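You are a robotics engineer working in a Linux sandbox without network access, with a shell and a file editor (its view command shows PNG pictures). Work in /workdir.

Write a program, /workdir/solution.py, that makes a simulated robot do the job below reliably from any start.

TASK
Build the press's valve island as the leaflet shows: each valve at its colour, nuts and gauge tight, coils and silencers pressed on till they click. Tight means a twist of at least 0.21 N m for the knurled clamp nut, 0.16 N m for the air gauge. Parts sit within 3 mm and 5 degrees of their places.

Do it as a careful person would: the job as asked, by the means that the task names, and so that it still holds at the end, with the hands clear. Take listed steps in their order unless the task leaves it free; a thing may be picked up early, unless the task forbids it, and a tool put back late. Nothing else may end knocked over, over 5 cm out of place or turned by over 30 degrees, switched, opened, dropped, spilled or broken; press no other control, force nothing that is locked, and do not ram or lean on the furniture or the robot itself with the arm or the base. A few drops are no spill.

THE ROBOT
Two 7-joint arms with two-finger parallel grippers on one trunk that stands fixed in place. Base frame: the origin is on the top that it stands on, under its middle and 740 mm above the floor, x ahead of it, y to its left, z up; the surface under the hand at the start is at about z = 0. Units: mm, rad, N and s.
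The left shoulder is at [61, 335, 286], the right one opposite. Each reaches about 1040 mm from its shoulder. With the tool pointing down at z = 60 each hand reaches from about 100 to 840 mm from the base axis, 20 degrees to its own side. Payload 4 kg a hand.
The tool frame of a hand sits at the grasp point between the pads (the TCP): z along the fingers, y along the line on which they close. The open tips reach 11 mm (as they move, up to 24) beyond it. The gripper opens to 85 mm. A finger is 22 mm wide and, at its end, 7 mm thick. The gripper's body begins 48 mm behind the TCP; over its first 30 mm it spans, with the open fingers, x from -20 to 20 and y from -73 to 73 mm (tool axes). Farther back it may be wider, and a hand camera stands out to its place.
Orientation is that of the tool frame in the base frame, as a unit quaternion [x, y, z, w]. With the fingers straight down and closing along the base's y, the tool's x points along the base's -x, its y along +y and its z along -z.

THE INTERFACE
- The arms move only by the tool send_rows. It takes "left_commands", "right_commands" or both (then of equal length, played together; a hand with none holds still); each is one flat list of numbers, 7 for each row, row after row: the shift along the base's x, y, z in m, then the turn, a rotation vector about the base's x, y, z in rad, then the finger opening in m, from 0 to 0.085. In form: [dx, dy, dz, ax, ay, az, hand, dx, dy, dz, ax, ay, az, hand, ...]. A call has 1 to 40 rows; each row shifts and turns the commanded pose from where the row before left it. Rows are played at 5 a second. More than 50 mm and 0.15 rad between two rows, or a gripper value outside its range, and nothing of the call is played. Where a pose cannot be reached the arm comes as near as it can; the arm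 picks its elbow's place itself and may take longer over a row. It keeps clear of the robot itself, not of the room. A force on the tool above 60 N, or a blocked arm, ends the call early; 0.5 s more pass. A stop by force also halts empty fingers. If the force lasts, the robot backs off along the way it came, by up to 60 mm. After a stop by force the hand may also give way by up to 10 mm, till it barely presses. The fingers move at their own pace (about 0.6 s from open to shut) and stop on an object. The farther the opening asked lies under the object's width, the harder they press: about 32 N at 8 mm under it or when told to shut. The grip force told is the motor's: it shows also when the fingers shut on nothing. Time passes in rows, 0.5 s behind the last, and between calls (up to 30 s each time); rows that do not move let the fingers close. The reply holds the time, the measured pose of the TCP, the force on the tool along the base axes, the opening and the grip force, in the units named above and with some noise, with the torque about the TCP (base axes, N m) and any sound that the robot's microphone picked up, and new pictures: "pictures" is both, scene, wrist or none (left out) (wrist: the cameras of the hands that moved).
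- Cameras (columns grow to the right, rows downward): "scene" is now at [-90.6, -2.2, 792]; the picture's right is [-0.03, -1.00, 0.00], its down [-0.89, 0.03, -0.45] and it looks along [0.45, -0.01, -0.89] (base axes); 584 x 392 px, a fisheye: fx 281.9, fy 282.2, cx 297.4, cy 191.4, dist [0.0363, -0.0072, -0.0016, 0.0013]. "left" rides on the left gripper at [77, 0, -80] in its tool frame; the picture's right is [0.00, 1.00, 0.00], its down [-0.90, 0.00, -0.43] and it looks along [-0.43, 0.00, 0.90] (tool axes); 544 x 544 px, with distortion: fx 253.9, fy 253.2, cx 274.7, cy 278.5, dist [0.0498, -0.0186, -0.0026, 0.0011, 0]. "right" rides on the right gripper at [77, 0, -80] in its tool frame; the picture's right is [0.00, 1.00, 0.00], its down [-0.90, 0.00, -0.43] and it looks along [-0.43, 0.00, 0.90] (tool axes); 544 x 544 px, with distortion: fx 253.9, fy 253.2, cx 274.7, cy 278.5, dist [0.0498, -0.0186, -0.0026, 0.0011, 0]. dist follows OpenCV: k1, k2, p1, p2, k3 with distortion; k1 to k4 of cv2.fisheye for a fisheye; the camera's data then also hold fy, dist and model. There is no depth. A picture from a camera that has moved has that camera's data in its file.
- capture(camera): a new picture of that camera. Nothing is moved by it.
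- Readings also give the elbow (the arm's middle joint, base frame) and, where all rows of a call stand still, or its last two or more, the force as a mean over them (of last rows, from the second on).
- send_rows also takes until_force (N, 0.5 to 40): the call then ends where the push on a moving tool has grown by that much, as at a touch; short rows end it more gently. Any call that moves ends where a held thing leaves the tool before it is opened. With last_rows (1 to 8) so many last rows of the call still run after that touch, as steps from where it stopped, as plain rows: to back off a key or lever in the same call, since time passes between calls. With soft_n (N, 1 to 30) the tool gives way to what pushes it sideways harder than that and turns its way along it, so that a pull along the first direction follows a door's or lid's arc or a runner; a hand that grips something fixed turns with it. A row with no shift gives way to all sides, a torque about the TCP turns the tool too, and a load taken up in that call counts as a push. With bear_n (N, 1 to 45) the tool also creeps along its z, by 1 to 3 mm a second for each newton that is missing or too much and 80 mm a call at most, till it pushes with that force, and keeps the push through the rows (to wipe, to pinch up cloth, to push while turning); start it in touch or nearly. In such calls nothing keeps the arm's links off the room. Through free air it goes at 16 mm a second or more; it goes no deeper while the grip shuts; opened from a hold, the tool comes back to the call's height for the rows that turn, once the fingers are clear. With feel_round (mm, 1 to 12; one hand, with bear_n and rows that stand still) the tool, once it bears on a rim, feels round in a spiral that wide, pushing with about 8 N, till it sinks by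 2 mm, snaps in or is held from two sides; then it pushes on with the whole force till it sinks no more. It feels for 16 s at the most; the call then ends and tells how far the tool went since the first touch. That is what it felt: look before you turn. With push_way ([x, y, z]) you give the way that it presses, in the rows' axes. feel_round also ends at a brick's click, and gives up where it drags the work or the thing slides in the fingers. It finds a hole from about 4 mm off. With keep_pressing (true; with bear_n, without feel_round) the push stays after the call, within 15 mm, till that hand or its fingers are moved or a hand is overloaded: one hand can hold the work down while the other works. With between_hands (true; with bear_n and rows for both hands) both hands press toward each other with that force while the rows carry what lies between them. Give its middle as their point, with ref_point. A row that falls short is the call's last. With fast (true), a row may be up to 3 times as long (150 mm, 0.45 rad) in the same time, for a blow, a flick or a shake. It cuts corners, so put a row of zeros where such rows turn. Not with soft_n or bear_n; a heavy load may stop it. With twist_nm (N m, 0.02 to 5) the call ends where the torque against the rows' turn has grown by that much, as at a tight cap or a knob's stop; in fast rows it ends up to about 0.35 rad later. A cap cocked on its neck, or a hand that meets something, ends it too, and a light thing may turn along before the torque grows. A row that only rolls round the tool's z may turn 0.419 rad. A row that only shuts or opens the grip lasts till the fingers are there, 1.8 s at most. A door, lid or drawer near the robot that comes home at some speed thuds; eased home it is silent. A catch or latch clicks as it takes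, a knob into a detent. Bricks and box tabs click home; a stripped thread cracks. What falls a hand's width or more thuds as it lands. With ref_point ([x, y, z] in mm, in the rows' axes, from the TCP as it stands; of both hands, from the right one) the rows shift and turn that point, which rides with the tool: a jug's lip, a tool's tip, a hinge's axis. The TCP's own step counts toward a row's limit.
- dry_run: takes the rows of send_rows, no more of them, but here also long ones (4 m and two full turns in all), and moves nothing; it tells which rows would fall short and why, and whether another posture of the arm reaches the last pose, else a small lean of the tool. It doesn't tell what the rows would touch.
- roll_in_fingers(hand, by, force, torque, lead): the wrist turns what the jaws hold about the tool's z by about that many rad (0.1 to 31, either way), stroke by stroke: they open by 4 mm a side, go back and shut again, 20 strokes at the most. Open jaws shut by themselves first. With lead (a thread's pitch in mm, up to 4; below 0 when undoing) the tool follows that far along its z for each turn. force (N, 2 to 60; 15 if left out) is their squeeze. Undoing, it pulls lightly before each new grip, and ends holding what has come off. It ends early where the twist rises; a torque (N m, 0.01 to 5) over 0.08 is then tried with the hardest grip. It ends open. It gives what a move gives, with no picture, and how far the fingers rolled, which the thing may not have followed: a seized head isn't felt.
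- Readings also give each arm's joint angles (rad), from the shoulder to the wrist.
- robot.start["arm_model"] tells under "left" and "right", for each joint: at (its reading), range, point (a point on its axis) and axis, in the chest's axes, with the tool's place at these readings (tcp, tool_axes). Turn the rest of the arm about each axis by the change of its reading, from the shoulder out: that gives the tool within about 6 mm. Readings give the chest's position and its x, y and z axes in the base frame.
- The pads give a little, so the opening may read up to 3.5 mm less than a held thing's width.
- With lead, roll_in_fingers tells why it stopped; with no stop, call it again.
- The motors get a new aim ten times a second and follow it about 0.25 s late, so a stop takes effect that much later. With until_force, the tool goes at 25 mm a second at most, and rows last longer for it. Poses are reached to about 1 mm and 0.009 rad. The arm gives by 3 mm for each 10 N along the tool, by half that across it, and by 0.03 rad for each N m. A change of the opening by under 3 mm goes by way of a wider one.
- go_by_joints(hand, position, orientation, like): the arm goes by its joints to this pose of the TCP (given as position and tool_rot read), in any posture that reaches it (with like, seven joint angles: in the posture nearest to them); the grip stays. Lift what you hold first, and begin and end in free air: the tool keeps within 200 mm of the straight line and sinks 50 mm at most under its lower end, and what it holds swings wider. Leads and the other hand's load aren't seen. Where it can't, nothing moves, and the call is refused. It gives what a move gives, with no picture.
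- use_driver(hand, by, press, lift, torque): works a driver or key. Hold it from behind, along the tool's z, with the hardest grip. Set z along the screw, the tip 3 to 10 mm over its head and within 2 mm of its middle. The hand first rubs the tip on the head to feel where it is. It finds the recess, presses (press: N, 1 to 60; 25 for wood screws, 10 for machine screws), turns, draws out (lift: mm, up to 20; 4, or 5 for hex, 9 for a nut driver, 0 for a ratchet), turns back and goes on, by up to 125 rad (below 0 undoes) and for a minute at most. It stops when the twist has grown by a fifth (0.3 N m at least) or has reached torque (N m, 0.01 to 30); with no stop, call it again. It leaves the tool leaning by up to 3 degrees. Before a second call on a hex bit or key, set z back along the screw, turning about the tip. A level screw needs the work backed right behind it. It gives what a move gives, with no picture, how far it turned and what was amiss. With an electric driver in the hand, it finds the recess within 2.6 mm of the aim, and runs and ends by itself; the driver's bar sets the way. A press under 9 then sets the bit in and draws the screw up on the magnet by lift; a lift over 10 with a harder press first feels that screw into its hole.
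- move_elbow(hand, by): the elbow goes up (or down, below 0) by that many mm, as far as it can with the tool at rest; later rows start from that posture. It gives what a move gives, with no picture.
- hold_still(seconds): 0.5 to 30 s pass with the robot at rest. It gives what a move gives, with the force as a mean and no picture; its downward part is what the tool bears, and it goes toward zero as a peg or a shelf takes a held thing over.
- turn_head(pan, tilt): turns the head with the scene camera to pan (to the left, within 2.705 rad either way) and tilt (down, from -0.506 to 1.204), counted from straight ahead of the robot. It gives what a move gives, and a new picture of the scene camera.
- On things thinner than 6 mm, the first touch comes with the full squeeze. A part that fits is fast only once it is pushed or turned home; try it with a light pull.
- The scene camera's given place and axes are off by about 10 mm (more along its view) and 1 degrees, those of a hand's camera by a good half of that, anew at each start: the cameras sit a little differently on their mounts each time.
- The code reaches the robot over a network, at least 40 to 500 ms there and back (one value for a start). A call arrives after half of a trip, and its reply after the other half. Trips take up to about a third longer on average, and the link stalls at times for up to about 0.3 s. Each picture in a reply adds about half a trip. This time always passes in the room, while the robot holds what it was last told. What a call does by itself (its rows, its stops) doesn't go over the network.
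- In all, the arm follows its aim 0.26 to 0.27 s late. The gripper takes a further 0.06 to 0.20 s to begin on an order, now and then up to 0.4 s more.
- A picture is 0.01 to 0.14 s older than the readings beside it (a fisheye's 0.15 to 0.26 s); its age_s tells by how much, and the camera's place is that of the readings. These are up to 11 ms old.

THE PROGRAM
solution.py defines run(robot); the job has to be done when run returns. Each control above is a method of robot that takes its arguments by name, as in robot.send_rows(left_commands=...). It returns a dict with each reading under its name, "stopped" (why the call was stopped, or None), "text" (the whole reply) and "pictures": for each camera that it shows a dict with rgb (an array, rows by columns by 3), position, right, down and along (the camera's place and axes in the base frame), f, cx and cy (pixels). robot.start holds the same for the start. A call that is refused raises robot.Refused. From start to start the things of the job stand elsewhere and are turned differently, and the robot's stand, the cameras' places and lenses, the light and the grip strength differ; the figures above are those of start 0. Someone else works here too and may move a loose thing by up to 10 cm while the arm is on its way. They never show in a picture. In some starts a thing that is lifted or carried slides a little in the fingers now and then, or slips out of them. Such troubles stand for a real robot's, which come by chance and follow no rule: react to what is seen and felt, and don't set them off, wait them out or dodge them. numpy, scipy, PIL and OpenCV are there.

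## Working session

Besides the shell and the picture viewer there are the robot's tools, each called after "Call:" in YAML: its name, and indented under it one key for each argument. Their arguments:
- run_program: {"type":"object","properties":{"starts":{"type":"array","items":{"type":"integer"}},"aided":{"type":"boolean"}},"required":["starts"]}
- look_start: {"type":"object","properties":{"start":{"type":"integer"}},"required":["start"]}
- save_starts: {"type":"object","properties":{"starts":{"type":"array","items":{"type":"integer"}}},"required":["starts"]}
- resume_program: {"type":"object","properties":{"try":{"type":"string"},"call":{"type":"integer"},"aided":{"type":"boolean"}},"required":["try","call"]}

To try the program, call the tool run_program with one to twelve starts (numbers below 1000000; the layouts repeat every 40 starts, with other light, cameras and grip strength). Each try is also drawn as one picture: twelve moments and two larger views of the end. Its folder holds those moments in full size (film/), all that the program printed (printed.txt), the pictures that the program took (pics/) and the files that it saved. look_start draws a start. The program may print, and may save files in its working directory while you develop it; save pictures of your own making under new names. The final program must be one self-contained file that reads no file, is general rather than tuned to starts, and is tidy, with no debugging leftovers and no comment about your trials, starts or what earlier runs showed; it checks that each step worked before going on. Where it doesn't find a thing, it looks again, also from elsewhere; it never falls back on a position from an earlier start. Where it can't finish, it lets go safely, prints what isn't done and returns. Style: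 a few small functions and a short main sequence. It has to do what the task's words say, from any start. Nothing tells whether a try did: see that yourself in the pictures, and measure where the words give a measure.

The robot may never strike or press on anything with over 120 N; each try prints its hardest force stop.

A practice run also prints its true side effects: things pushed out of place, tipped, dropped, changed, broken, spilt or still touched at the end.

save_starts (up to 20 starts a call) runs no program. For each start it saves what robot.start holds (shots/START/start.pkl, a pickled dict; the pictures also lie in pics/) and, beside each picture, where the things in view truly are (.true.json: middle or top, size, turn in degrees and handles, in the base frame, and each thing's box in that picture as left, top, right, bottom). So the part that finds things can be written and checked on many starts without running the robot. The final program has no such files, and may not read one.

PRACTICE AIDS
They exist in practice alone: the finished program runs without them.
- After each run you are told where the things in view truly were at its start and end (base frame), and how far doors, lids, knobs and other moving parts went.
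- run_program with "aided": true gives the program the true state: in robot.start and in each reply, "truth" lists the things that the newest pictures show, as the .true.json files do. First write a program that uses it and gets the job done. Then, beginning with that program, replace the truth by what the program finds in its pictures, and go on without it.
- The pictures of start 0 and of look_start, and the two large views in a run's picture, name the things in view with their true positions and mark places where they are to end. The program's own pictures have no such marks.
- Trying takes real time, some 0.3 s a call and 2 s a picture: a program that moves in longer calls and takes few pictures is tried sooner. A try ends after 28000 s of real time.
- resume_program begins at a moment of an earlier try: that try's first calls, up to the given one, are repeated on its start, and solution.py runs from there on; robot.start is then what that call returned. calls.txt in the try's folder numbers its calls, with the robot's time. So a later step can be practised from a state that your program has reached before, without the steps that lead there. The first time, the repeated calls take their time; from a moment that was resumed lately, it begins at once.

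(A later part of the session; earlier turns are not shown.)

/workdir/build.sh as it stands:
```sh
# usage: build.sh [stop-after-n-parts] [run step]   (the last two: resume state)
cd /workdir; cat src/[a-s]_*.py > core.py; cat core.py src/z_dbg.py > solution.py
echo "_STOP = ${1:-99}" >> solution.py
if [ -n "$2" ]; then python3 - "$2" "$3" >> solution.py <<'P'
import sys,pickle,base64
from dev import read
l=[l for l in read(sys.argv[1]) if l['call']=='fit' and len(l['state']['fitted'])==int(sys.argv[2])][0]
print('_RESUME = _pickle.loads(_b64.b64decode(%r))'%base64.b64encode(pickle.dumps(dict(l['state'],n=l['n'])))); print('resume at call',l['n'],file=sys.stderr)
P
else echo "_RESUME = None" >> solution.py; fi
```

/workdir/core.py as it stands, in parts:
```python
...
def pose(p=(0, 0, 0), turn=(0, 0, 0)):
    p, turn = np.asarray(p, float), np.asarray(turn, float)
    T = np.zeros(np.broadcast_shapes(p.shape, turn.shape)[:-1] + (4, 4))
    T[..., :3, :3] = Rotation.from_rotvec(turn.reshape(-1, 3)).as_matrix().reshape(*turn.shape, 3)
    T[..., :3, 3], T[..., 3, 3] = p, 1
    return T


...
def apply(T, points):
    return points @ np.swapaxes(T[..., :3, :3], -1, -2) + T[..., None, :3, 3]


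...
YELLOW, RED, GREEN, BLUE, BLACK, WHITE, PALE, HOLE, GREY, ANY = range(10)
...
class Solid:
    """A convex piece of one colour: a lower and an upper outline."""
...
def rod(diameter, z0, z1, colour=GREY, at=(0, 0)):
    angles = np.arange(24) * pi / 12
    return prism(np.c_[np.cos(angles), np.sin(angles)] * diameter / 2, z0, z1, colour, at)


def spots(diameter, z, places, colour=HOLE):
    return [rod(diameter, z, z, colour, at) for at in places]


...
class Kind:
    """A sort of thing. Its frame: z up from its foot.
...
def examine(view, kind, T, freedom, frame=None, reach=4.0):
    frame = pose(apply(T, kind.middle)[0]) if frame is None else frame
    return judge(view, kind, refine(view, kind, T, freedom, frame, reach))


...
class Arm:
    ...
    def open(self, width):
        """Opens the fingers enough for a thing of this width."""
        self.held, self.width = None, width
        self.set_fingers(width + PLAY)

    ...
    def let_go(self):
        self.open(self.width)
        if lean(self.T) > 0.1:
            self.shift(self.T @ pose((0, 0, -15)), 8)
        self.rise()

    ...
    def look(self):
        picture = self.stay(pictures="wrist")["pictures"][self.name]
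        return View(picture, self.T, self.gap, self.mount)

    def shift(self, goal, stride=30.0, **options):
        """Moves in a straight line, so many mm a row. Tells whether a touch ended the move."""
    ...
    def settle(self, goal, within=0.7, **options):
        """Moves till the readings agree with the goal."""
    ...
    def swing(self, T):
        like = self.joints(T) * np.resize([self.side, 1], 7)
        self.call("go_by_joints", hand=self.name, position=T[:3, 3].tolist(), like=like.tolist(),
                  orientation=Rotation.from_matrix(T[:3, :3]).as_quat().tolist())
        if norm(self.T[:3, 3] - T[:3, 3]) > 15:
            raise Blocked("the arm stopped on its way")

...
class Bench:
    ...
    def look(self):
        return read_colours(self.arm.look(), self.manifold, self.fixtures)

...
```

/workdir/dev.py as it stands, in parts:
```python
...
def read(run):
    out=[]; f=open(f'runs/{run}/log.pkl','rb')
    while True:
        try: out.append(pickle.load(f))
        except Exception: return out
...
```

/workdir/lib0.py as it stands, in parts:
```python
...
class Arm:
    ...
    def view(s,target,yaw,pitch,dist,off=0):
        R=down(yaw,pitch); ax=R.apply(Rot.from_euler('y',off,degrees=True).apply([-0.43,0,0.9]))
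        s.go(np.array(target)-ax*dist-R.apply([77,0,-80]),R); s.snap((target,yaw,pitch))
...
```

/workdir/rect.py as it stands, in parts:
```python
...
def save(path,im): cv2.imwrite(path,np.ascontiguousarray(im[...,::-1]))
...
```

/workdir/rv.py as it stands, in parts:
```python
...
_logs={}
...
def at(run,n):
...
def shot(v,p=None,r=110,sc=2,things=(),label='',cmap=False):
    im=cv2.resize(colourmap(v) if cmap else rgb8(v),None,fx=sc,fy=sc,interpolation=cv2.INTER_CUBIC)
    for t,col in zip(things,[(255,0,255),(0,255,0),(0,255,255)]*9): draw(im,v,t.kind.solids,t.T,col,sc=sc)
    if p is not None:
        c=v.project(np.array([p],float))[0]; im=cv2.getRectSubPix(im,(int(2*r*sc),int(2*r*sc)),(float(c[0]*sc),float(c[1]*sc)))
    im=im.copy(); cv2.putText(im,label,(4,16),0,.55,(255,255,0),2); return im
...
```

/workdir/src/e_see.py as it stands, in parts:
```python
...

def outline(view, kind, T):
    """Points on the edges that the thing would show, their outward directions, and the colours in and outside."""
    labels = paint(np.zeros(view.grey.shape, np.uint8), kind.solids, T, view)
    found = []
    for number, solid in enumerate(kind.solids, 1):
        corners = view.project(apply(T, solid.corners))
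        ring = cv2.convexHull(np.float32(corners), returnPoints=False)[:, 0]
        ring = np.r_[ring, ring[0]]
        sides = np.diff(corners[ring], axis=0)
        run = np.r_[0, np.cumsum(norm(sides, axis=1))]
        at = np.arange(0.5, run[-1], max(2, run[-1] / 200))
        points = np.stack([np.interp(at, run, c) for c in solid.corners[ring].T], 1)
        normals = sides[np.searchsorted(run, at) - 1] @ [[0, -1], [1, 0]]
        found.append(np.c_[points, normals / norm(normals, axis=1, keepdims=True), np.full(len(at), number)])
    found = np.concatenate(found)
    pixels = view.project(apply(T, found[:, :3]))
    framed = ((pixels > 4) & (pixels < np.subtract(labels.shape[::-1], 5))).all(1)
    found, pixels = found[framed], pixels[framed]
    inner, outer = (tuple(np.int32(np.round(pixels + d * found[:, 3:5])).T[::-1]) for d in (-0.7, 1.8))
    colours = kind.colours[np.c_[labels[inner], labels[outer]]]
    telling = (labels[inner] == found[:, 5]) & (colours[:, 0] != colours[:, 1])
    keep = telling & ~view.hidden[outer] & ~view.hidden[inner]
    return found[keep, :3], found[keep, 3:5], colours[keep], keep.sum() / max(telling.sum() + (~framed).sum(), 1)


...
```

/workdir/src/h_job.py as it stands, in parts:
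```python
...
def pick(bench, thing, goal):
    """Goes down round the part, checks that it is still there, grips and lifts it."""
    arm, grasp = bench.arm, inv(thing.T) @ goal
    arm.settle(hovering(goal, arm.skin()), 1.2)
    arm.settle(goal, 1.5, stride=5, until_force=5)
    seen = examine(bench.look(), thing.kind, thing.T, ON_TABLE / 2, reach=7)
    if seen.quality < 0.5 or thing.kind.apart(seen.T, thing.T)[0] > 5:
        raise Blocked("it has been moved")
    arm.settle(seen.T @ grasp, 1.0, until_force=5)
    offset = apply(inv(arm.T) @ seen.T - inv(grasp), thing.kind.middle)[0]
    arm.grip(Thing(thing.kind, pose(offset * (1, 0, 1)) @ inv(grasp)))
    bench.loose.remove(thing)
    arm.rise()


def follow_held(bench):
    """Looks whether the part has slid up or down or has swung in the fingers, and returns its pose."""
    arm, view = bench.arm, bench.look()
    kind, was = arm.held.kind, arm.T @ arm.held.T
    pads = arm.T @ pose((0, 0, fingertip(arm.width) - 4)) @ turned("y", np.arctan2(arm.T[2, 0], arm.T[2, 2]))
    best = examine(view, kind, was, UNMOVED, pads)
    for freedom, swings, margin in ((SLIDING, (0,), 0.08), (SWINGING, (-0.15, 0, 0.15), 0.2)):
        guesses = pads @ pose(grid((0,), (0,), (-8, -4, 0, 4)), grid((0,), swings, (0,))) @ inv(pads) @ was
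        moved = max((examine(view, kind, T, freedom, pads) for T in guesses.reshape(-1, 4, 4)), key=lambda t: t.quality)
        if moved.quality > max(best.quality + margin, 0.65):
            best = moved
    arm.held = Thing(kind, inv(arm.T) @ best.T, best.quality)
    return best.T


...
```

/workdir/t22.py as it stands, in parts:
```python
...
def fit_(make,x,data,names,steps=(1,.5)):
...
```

```bash
cd /workdir && cat > lg.sh <<'E'
# usage: lg.sh RUN FITSTEP [maxlines] [width] [from-pattern] : condensed log of one step
awk -v k="$2" '/^FIT/{on=($2==k)} on' runs/$1/log.txt | grep -A9999 "${5:-FIT}" | grep -v "travel.swing.*\] $\|settle.shift.* g[0-9.]* $\|set_fingers\|look.look\|let_go.shift" | sed "s/the commanded pose now lies on the row's line, as far along as the tool got/TOUCH/; s/gain, or is held from two sides; the commanded pose is now the measured one//; s/tool went since the first touch//; s/the twist at the wrist rose to the//; s/; the commanded pose is now the measured one//; s/force=15 torqu=0.3 lead=1.25//" | cut -c1-${4:-200} | head -${3:-40}
E
sh lg.sh 016_start12 11 30 200 push_home; sh lg.sh 016_start3 12 30 200 push_home; sh lg.sh 016_start0 15 24 220; sh lg.sh 016_start17 13 24 220
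```

```text
   #296 1122s r push_home.shift n13 until=4 (261.4 -149.8 118.8 y30 t-0) F[0, -1, 1] g27.1 TOUCH
 held (261.1 -150.0 91.6 y0 t0) q0.95 in hand [-0.3, 0.0, 20.2]
   #298 1191s r screw_home.screw n0 by=31  (261.1 -150.1 115.9 y150 t-0) F[0, 1, 0] g41.4 ['fingers rolled: 16.755', 'strokes: 6']
   #299 1251s r screw_home.screw n0 by=31  (261.7 -150.2 113.5 y150 t-0) F[0, 0, 0] g41.4 ['fingers rolled: 12.566', 'strokes: 5']
   #300 1304s r screw_home.screw n0 by=26.51930677206877  (261.4 -149.4 111.3 y-119 t-0) F[0, 1, 0] g41.4  torque asked for['fingers rolled: 8.744', 'strokes: 5']
 onseat [0.0, 0.1, -0.4]
   #341 1374s l push_home.shift n18 until=4 (287.6 60.4 120.5 y0 t-0) F[0, 0, -2] g21.7 TOUCH
   #342 1378s l insert.push_home n3 bear_=18 feel_=3 (287.2 60.6 102.8 y0 t-0) F[-1, 0, 1] g21.7 ['the left : [-0.4, 0.3, -0.8]', 'heard: snap']
 held (287.0 60.7 73.5 y90 t0) q0.63 in hand [-0.1, -0.0, 13.3]
 onseat [-0.0, 0.2, 1.3]
FIT 15 coil call 397 t 1438
 plan coil (135.8 -386.7 0.0 y0 t0) q1.00 right w 22 (141.7 -390.2 37.0 y-30 t-30)
 seen coil 135,-387 t0 q0.99
 plan coil (135.9 -387.7 0.0 y0 t0) q0.99 right w 22 (141.9 -391.2 37.0 y-30 t-30)
 exam pick (135.4 -386.8 0.0 y0 t0) q0.84 moved [-0.5, 0.9, 0.0]
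 held (289.5 -160.1 125.2 y75 t0) q0.79 in hand [4.4, -0.0, 21.0]
   #413 1482s r push_home.shift n19 until=4 (293.9 -155.1 129.2 y45 t-30) F[0, 0, 0] g21.7 TOUCH
   #414 1486s r insert.push_home n3 bear_=18 feel_=3 (293.4 -156.0 110.2 y45 t-30) F[-1, -1, 1] g21.7 ['the right : [-0.4, -0.8, -18.2]', 'heard: snap']
 held (288.6 -160.9 73.9 y75 t0) q0.76 in hand [4.4, -0.0, 21.0]
 onseat [0.1, -0.1, 2.1]
TROUBLE Failed it does not sit right
   #429 1507s r push_home.shift n3 until=4 (289.1 -160.5 111.2 y60 t-0) F[2, -2, 0] g22.0 TOUCH
   #430 1512s r fit.push_home n3 bear_=18 feel_=3 (289.1 -160.8 111.0 y60 t-1) F[1, 0, 0] g22.0 ['the right : [0.1, -0.3, -0.2]']
 held (289.0 -160.2 76.2 y-90 t1) q0.87 in hand [0.0, -0.0, 18.8]
TROUBLE Failed it is stuck on its way down
   #432 1515s r settle.shift n2  (289.2 -161.4 159.6 y60 t-1) F[0, -1, 0] g22.0 ['heard: pop']
 held (289.3 -160.6 124.3 y-90 t1) q0.89 in hand [0.0, -0.0, 18.8]
   #437 1530s r set_down.shift n13 until=3 (430.9 149.7 37.1 y45 t-1) F[0, 0, 2] g22.0 TOUCH
 seen coil 429,148 t0 q0.99
 plan coil (429.6 148.6 0.0 y0 t0) q0.99 right w 22 (429.6 148.6 36.8 y45 t-0)
 seen coil 429,148 t0 q0.99
 plan coil (429.7 148.8 0.0 y0 t0) q0.99 right w 22 (429.7 148.8 36.8 y45 t-0)
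 exam pick (429.1 147.8 0.0 y0 t0) q0.81 moved [-0.6, -1.0, 0.0]
 held (288.7 -160.3 125.0 y45 t0) q0.97 in hand [0.1, 0.0, 20.6]
FIT 13 coil call 376 t 1426
 plan coil (319.6 -419.1 0.0 y0 t0) q1.00 right w 22 (319.6 -419.1 36.8 y120 t-0)
 seen silencer 355,-269 t0 q0.58; coil 319,-418 t0 q0.97
 plan coil (319.4 -418.6 0.0 y0 t0) q0.97 right w 22 (319.4 -418.6 36.8 y120 t-0)
 exam pick (320.3 -420.2 0.0 y0 t0) q0.76 moved [0.8, -1.6, 0.0]
 held (289.2 70.6 124.1 y-30 t0) q0.73 in hand [-0.4, 0.0, 22.0]
   #389 1462s r push_home.shift n18 until=4 (290.7 71.0 131.0 y90 t-0) F[0, 0, 0] g22.1 TOUCH
   #390 1467s r insert.push_home n3 bear_=18 feel_=3 (288.5 68.3 110.8 y90 t-0) F[0, 0, 1] g22.1 ['the right : [-2.7, -2.6, -20.1]', 'heard: snap']
 held (288.7 68.2 72.8 y-30 t0) q0.74 in hand [-0.4, -0.0, 22.0]
 onseat [-0.4, 0.0, 2.0]
TROUBLE Failed it does not sit right
   #399 1480s r push_home.shift n3 until=4 (288.6 69.8 111.1 y90 t-0) F[0, 0, 0] g21.9 TOUCH
   #400 1490s r fit.push_home n3 bear_=18 feel_=3 (288.4 68.6 110.4 y90 t-2) F[0, 0, 1] g21.9 ['the right : [-0.2, -1.3, -0.9]']
 held (288.6 69.8 75.6 y-90 t2) q0.81 in hand [0.0, -0.0, 18.8]
   #402 1495s r tug.shift n9 until=4 (288.4 68.6 110.4 y90 t-2) F[0, 0, -1] g21.9 TOUCH
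   #403 1496s r tug.shift n1  (288.4 68.6 110.4 y90 t-2) F[0, 0, 0] g21.9 
 onseat [-0.4, 0.0, 3.1]
TROUBLE Failed it does not sit right
   #412 1508s r push_home.shift n4 until=4 (288.5 70.3 112.1 y90 t-0) F[0, 0, -1] g22.1 TOUCH
   #413 1525s r fit.push_home n3 bear_=18 feel_=3 (289.0 70.1 111.0 y90 t-1) F[-4, 6, 7] g22.1 ['the right : [0.4, -0.4, -0.9]']
 held (288.9 70.6 77.6 y-90 t1) q0.78 in hand [0.0, -0.0, 17.4]
TROUBLE Failed it is stuck on its way down
   #415 1528s r settle.shift n2  (290.2 65.8 154.4 y90 t-0) F[0, 0, -1] g22.1 ['heard: pop']
 held (290.4 66.2 117.9 y-90 t6) q0.87 in hand [-1.3, -0.0, 20.1]
```

```bash
cd /workdir && cat > t26.py <<'E'
"close-ups at pick / on seat with the model drawn: t26.py RUN:N:kind ..."
from rv import *
ims=[]
for a in sys.argv[2:]:
    run,n,w=a.split(':'); run=run if '_' in run else '016_start'+run; b,v=at(run,int(n)); k=[k for k in S.PARTS if w in k.name][0]
    c=[t for t in v.truth if w in t['name']]; p=S.apply(b.arm.T,np.array([0,0,20.]))[0]
    near=[t for t in b.loose if t.kind is k]
    if c:
        t=min(c,key=lambda t:np.linalg.norm((t['centre']-p)[:2])); T=S.pose((*t['centre'][:2],t['foot_top_z'][0]),(0,0,np.radians(t['yaw']))); print(n,t['centre'],t['tilt'],t['foot_top_z'],t.get('size'))
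    else: T=min(near,key=lambda t:np.linalg.norm(t.middle-p)).T
    e=S.examine(v,k,T,S.ON_TABLE/2,reach=7); m=e.middle; r=int(9000/np.linalg.norm(m-v.T[:3,3]))
    ims+=[shot(v,m,r=r,sc=200/r,label='%s q%.2f'%(n,e.quality)),shot(v,m,r=r,sc=200/r,things=[e],cmap=True)]
    ims[-2:]=[cv2.resize(i,(380,380)) for i in ims[-2:]]
save('pics/m.png',mont(ims,int(sys.argv[1])))
E
grep -h "pick.look\|look.look" runs/016_start12/log.txt | awk '{print $1}' | tail -22 | tr '\n' ' '; sh lg.sh 016_start12 16 14;  python3 t26.py 4 12:413:silencer 6:420:silencer 22:492:silencer 3:429:silencer 0:421:coil 17:394:coil
```

```text
#413 #416 #418 #421 #423 #426 #428 #431 #433 #436 #438 #441 #443 #446 #449 #453 #456 #458 #461 #463 #466 #469 FIT 16 silencer call 405 t 1601
 plan silencer (451.5 -321.6 0.0 y0 t0) q0.83 right w 16 (451.5 -321.6 46.1 y30 t-0)
 seen silencer 451,-321 t0 q0.60
 plan silencer (451.6 -321.1 0.0 y0 t0) q0.60 right w 16 (451.6 -321.1 46.1 y30 t-0)
 exam pick (451.3 -321.7 0.0 y0 t0) q0.10 moved [-0.3, -0.6, 0.0]
TROUBLE Blocked it has been moved
 plan silencer (451.6 -321.1 0.0 y0 t0) q0.60 right w 16 (451.6 -321.1 46.1 y0 t-0)
 seen silencer 451,-321 t0 q0.63
 plan silencer (451.8 -321.4 0.0 y0 t0) q0.63 right w 16 (451.8 -321.4 46.1 y-0 t-0)
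 exam pick (450.8 -321.6 0.0 y0 t0) q0.10 moved [-1.1, -0.2, 0.0]
TROUBLE Blocked it has been moved
 plan silencer (451.8 -321.4 0.0 y0 t0) q0.63 right w 16 (451.8 -321.4 46.1 y-30 t-0)
 seen silencer 451,-322 t0 q0.75
 plan silencer (451.9 -322.0 0.0 y0 t0) q0.75 right w 16 (451.9 -322.0 46.1 y-30 t-0)
413 [452.0, -321.0, 24.0] 0 [0.0, 47.0] [16.0, 16.0, 47.0]
420 [380.0, -245.0, 24.0] 0 [0.0, 47.0] [16.0, 16.0, 47.0]
492 [416.0, -236.0, 24.0] 0 [0.0, 47.0] [16.0, 16.0, 47.0]
429 [448.0, -212.0, 24.0] 0 [0.0, 47.0] [16.0, 16.0, 47.0]
421 [289.0, -161.0, 90.0] 0 [74.0, 106.0] [22.0, 22.0, 32.0]
394 [288.0, 70.0, 90.0] 0 [74.0, 106.0] [22.0, 22.0, 32.0]
```

View /workdir/pics/m.png

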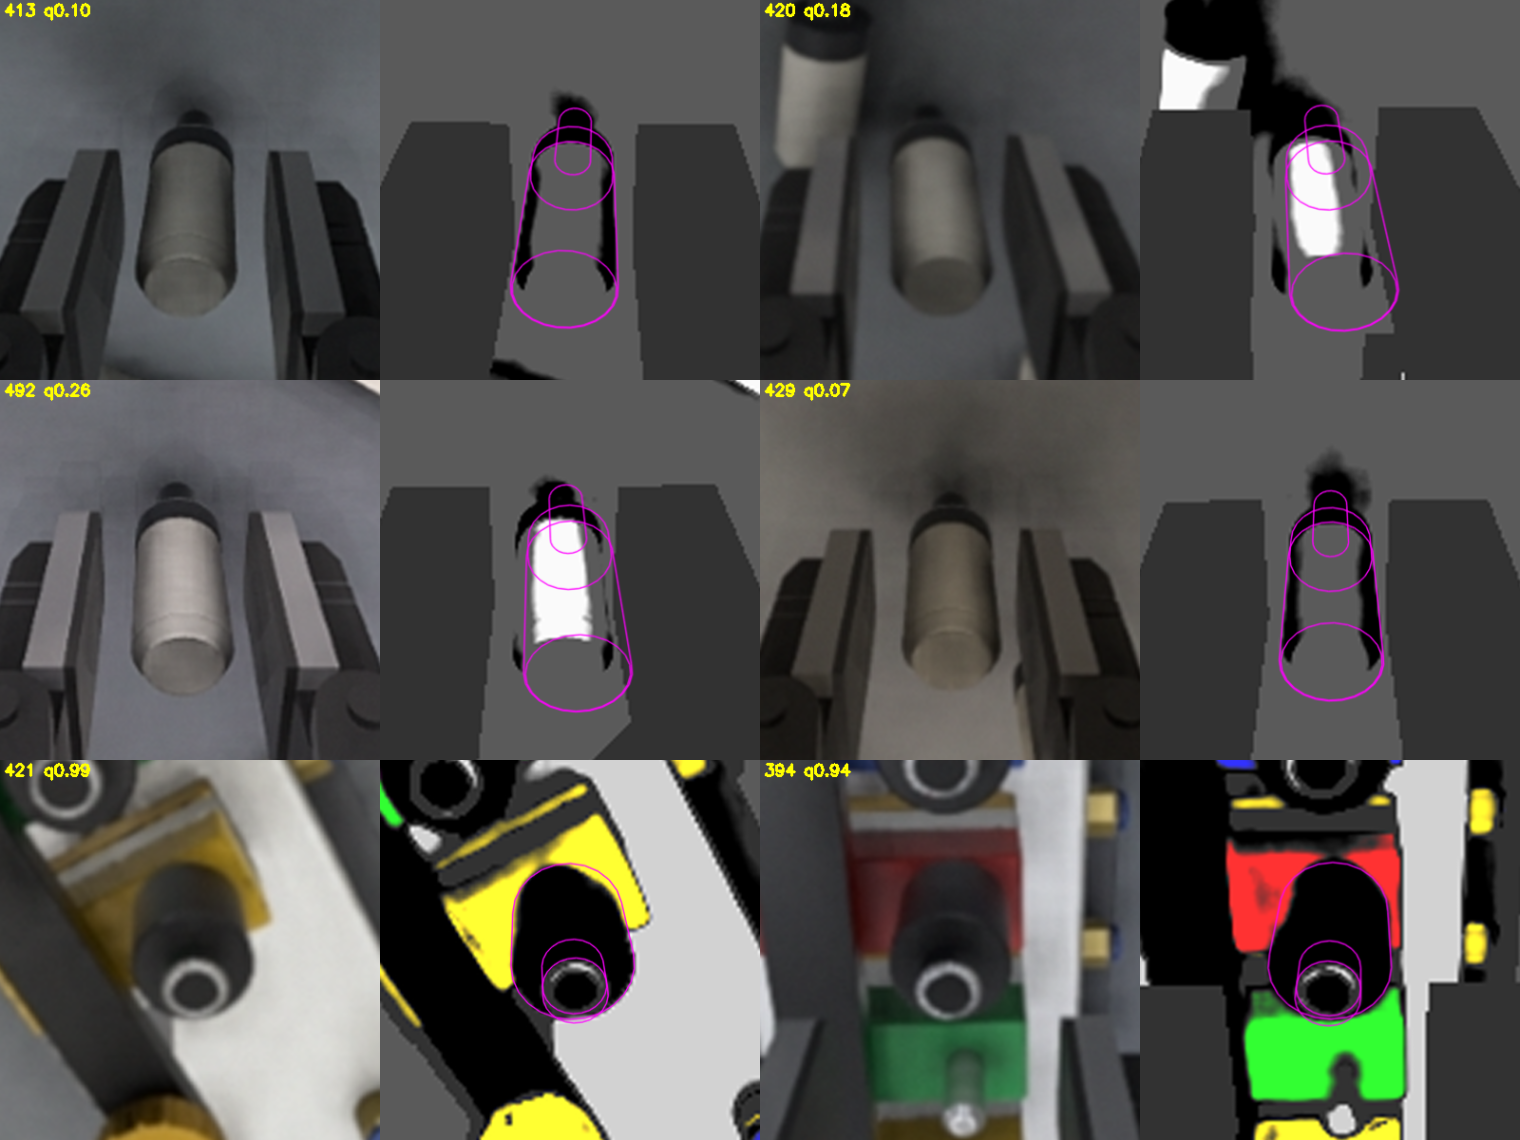

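```bash
cd /workdir && python3 - <<'E'
p='src/e_see.py'; s=open(p).read()
s=s.replace('''def outline(view, kind, T):''','''def in_shade(view):
    """For looking at what is right under the hand, where white is no brighter than the table."""
    plain = -view.colours[..., :BLACK].max(2, keepdims=True) / 2
    view.colours[..., [WHITE, PALE]] = np.maximum(view.colours[..., [WHITE, PALE]], plain)
    return view


def outline(view, kind, T):''')
open(p,'w').write(s)
p='src/h_job.py'; s=open(p).read()
s=s.replace("seen = examine(bench.look(), thing.kind","seen = examine(in_shade(bench.look()), thing.kind").replace("arm, view = bench.arm, bench.look()","arm, view = bench.arm, in_shade(bench.look())")
open(p,'w').write(s)
E
sh build.sh; cat > t27.py <<'E'
"fit model dimensions"
from t22 import *
def samp(pat,word,where,limit):
    out=[]
    for run in sorted(p.split('/')[1] for p in glob.glob('runs/'+pat)):
        got=[]
        for l in read(run):
            if l['call']=='fit' or not l['r'].get('pictures') or not l['state']: continue
            if any(w in l['stack'] for w in where):
                h=list(l['r']['pictures'])[0]; p=np.array(l['r'][h+'_position'])
                for t in l['r'].get('truth') or []:
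                    if word in t['name'] and t['tilt']<2 and np.linalg.norm((t['centre']-p)[:2])<25: got.append((l['n'],t))
        for n,t in got[::max(1,len(got)//limit)][:limit]:
            v=at(run,n)[1]; out.append((in_shade(v) if np.linalg.norm(t['centre']-v.hand[:3,3])<50 else v,t))
        import rv; rv._logs.clear()
    return out
w=sys.argv[1]
def cone(d0,d1,z0,z1,c): return Solid(rod(d0,z0,z0).low,rod(d1,z1,z1).low,c)
if w=='coil':
    D=samp('016*',w,('find_on_seat','follow_held','approach'),4)
    fit_(lambda x,t:Kind('v',[rod(x[0],x[1],x[2],BLACK),cone(x[0],x[3],x[2],x[4],BLACK),rod(x[5],x[4],x[6],ANY)]),[22,0,22,11,29,11,32],D,'d z0 z1 neck z2 ring top'.split())
if w=='silencer':
    D=samp('016*',w,('pick','approach'),4)
    fit_(lambda x,t:Kind('v',[rod(x[0],0,x[1],BLACK),rod(x[2],x[1],x[3],BLACK),rod(x[4],x[3],x[5],PALE),rod(x[6],x[7],x[7],WHITE)]),[7,14,15.5,19.5,16,45,13.5,47],D,'stem z0 collar z1 d z2 top z3'.split())
if w=='gauge':
    D=samp('016*',w,('find_on_seat','follow_held','approach'),3)
    fit_(lambda x,t:Kind('v',[rod(x[0],x[1],x[2],BLACK),rod(x[3],x[4],x[4],WHITE)]),[39.4,16,36,36.4,36.1],D,'d z0 z1 dial z'.split())
if w=='nut':
    D=samp('016*',w,('find_on_seat','follow_held','approach'),3)
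    fit_(lambda x,t:Kind('v',[rod(16,0,x[1],YELLOW),rod(x[0],x[1],x[2],YELLOW),*spots(x[3],x[2]+.1,[0])]),[28,4,14,8.6],D,'d z0 z1 hole'.split())
E
(python3 t27.py coil; python3 t27.py gauge) > o1.txt 2>&1 & (python3 t27.py silencer; python3 t27.py nut) > o2.txt 2>&1; wait; cat o1.txt o2.txt
```

```text
28 start 0.5939059
1 {'d': 22.0, 'z0': -2.0, 'z1': 21.0, 'neck': 11.0, 'z2': 29.0, 'ring': 11.0, 'top': 31.0} 0.638
0.5 {'d': 22.0, 'z0': -2.5, 'z1': 21.0, 'neck': 10.5, 'z2': 29.0, 'ring': 11.0, 'top': 31.0} 0.645
33 start 0.47808605
1 {'d': 38.4, 'z0': 16.0, 'z1': 34.0, 'dial': 36.4, 'z': 36.1} 0.655
0.5 {'d': 38.4, 'z0': 16.0, 'z1': 34.0, 'dial': 36.4, 'z': 36.1} 0.655
21 start 0.3289783
1 {'stem': 7.0, 'z0': 13.0, 'collar': 15.5, 'z1': 20.5, 'd': 15.0, 'z2': 45.0, 'top': 13.5, 'z3': 47.0} 0.398
0.5 {'stem': 7.0, 'z0': 13.5, 'collar': 15.5, 'z1': 19.5, 'd': 15.0, 'z2': 45.5, 'top': 13.0, 'z3': 47.5} 0.442
30 start 0.4684159
1 {'d': 27.0, 'z0': 4.0, 'z1': 14.0, 'hole': 8.6} 0.667
0.5 {'d': 27.0, 'z0': 4.5, 'z1': 14.0, 'hole': 8.6} 0.681
```

```bash
cd /workdir && sed -n '/^FIT 7/,$p' runs/016_start9/log.txt | head -24 | cut -c1-230; grep -A3 "#25[1-7] " runs/016_start9/calls.txt | cut -c1-200 | head -5; sed -n '/^FIT 15/,$p' runs/016_start17/log.txt | grep -A12 "exam pick" | head -16 | cut -c1-230; python3 - <<'E'
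from dev import *
for run,ns in (('016_start9',(251,252,253,257)),('016_start17',(490,491,495))):
  for l in read(run):
    if l['call']!='fit' and l['n'] in ns: r=l['r']; h='left' if 'left_commands' in l['kw'] else 'right'; print(l['n'],r['stopped'],r[h+'_joint angles'],[x for x in r['text'].split('\n') if not x.startswith(('left','right','t:','chest','head','truth'))])
E
```

```text
FIT 7 green valve call 238 t 850
 plan green valve (137.2 279.2 0.0 y166 t0) q0.97 right w 56 (139.5 278.6 35.4 y-14 t-15)
   #239 852s l travel.swing n0  (209.5 -133.8 216.5 y-90 t-0) F[0, 0, 0] g65.9 q[1.3, 0.5, -0.0, 1.5, 0.0, 1.1, 0.3] 
   #240 855s l travel.swing n0  (462.3 145.5 264.9 y-67 t-0) F[1, 1, -1] g65.9 q[0.4, 0.4, -0.0, 1.6, 0.0, 1.2, 0.7] 
   #241 858s l travel.swing n0  (422.7 481.7 306.3 y-43 t-0) F[0, 0, 0] g65.9 q[-0.4, 0.2, 0.0, 1.6, 0.0, 1.3, 1.1] 
   #242 861s l travel.swing n0  (175.5 650.5 340.2 y-19 t-0) F[0, -1, 0] g65.9 q[-1.1, 0.1, 0.1, 1.7, -0.0, 1.4, 1.6] 
   #243 865s r travel.swing n0  (450.1 -463.8 313.7 y10 t-3) F[0, 0, 0] g66.4 q[-0.4, 0.3, -0.0, 1.5, -0.1, 1.3, 0.6] 
   #244 869s r travel.swing n0  (471.3 -79.6 275.8 y-0 t-7) F[0, 0, 0] g66.4 q[0.4, 0.4, -0.0, 1.4, -0.1, 1.3, -0.5] 
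   #245 873s r travel.swing n0  (143.7 207.6 226.1 y-11 t-11) F[0, 0, 0] g66.4 q[1.3, 0.6, -0.0, 1.3, -0.2, 1.3, -1.5] 
   #246 875s r travel.swing n0  (139.5 279.0 147.6 y-14 t-15) F[0, 0, 0] g66.4 q[1.3, 0.9, -0.0, 1.1, -0.3, 1.2, -1.5] 
   #247 876s r look.look n2  (139.3 278.7 147.7 y-14 t-15) F[1, 0, 0] g66.4  PIC
 seen greenV 135,279 t0 q0.94
 plan green valve (135.7 279.6 0.0 y166 t0) q0.94 right w 56 (138.0 279.0 35.4 y-14 t-15)
   #248 878s r settle.shift n1  (139.4 278.7 147.6 y-14 t-15) F[0, -1, 1] g66.4 
   #249 884s r settle.shift n23 until=5 (137.3 277.6 35.0 y-14 t-15) F[0, 0, 0] g66.4 
   #250 885s r look.look n2  (137.6 277.4 35.3 y-14 t-15) F[0, 0, 0] g66.4  PIC
 exam pick (137.4 279.1 0.0 y166 t0) q0.92 moved [1.7, -0.4, 0.0]
   #251 886s r settle.shift n1 until=5 (139.5 279.1 35.2 y-14 t-15) F[0, 0, 0] g66.4 
   #252 888s r grip.set_fingers n3  (139.4 279.0 36.5 y-14 t-15) F[-1, 0, 0] g55.7 
   #253 890s r settle.shift n5  (138.6 280.8 134.9 y-14 t-15) F[0, 0, -1] g55.7 ['right hand out of reach, approached as far as the arm can: row 5 (row 5: the arm would meet the other arm; sho']
   #254 891s r settle.shift n1  (138.5 280.8 134.6 y-14 t-15) F[0, 0, -1] g55.7 ['right hand out of reach, approached as far as the arm can: row 1 (row 1: the arm would meet the other arm; sho']
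   #255 892s r settle.shift n1  (138.6 280.8 134.7 y-14 t-15) F[0, 0, 0] g55.7 ['right hand out of reach, approached as far as the arm can: row 1 (row 1: the arm would meet the other arm; sho']
   #256 893s r settle.shift n1  (138.5 280.8 134.6 y-14 t-15) F[0, -1, -2] g55.7 ['right hand out of reach, approached as far as the arm can: row 1 (row 1: the arm would meet the other arm; sho']
   #257 894s r settle.shift n1  (139.0 281.2 136.2 y-14 t-15) F[0, 0, 0] g55.7 ['right hand out of reach, approached as far as the arm can: row 1 (row 1: the arm would meet the other arm; sho']
 exam pick (110.8 -262.8 0.0 y0 t0) q0.64 moved [-2.1, -2.6, 0.0]
   #489 1740s l settle.shift n1 until=5 (112.1 -260.2 39.3 y60 t-15) F[0, 0, -1] g31.9 
   #490 1741s l grip.set_fingers n3  (112.0 -260.3 39.5 y60 t-15) F[0, -1, 1] g22.0 
   #491 1743s l settle.shift n5  (110.8 -259.2 123.4 y60 t-15) F[0, 0, 0] g22.0 ['left hand out of reach, approached as far as the arm can: row 4 (row 4: the arm would meet the other arm; shor']
   #492 1744s l settle.shift n2  (111.0 -258.9 123.6 y60 t-15) F[-1, 0, 0] g22.0 ['left hand out of reach, approached as far as the arm can: row 1 (row 1: the arm would meet the other arm; shor']
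   #493 1744s l settle.shift n2  (111.0 -258.9 123.5 y60 t-15) F[0, 0, 0] g22.0 ['left hand out of reach, approached as far as the arm can: row 1 (row 1: the arm would meet the other arm; shor']
   #494 1745s l settle.shift n2  (111.0 -258.9 123.5 y60 t-15) F[0, 0, -1] g22.0 ['left hand out of reach, approached as far as the arm can: row 1 (row 1: the arm would meet the other arm; shor']
   #495 1746s l settle.shift n2  (111.0 -258.9 123.5 y60 t-15) F[-1, 1, 0] g22.0 ['left hand out of reach, approached as far as the arm can: row 1 (row 1: the arm would meet the other arm; shor']
TROUBLE Blocked the hand does not get there
   #496 1747s l settle.shift n2  (111.0 -258.9 123.5 y60 t-15) F[-1, 0, 0] g22.0 ['left hand out of reach, approached as far as the arm can: row 1 (row 1: the arm would meet the other arm; shor']
   #497 1748s l settle.shift n2  (111.0 -258.9 123.5 y60 t-15) F[-1, 0, -1] g22.0 ['left hand out of reach, approached as far as the arm can: row 1 (row 1: the arm would meet the other arm; shor']
   #498 1749s l settle.shift n2  (111.0 -258.9 123.5 y60 t-15) F[0, 0, -1] g22.0 ['left hand out of reach, approached as far as the arm can: row 1 (row 1: the arm would meet the other arm; shor']
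   #499 1750s l settle.shift n2  (111.0 -258.9 123.5 y60 t-15) F[0, -1, 0] g22.0 ['left hand out of reach, approached as far as the arm can: row 1 (row 1: the arm would meet the other arm; shor']
251 None [1.295, 0.998, -0.028, 1.185, -0.288, 0.986, -1.395] []
252 None [1.295, 0.995, -0.028, 1.185, -0.288, 0.986, -1.395] []
253 None [1.304, 0.873, -0.014, 1.098, -0.272, 1.189, -1.457] []
257 None [1.304, 0.874, -0.014, 1.091, -0.271, 1.194, -1.457] []
490 None [1.382, 0.84, -0.017, 1.545, -0.288, 0.574, -2.211] []
491 None [1.41, 0.705, 0.024, 1.492, -0.269, 0.763, -2.262] []
495 None [1.41, 0.703, 0.024, 1.492, -0.269, 0.763, -2.262] []
```

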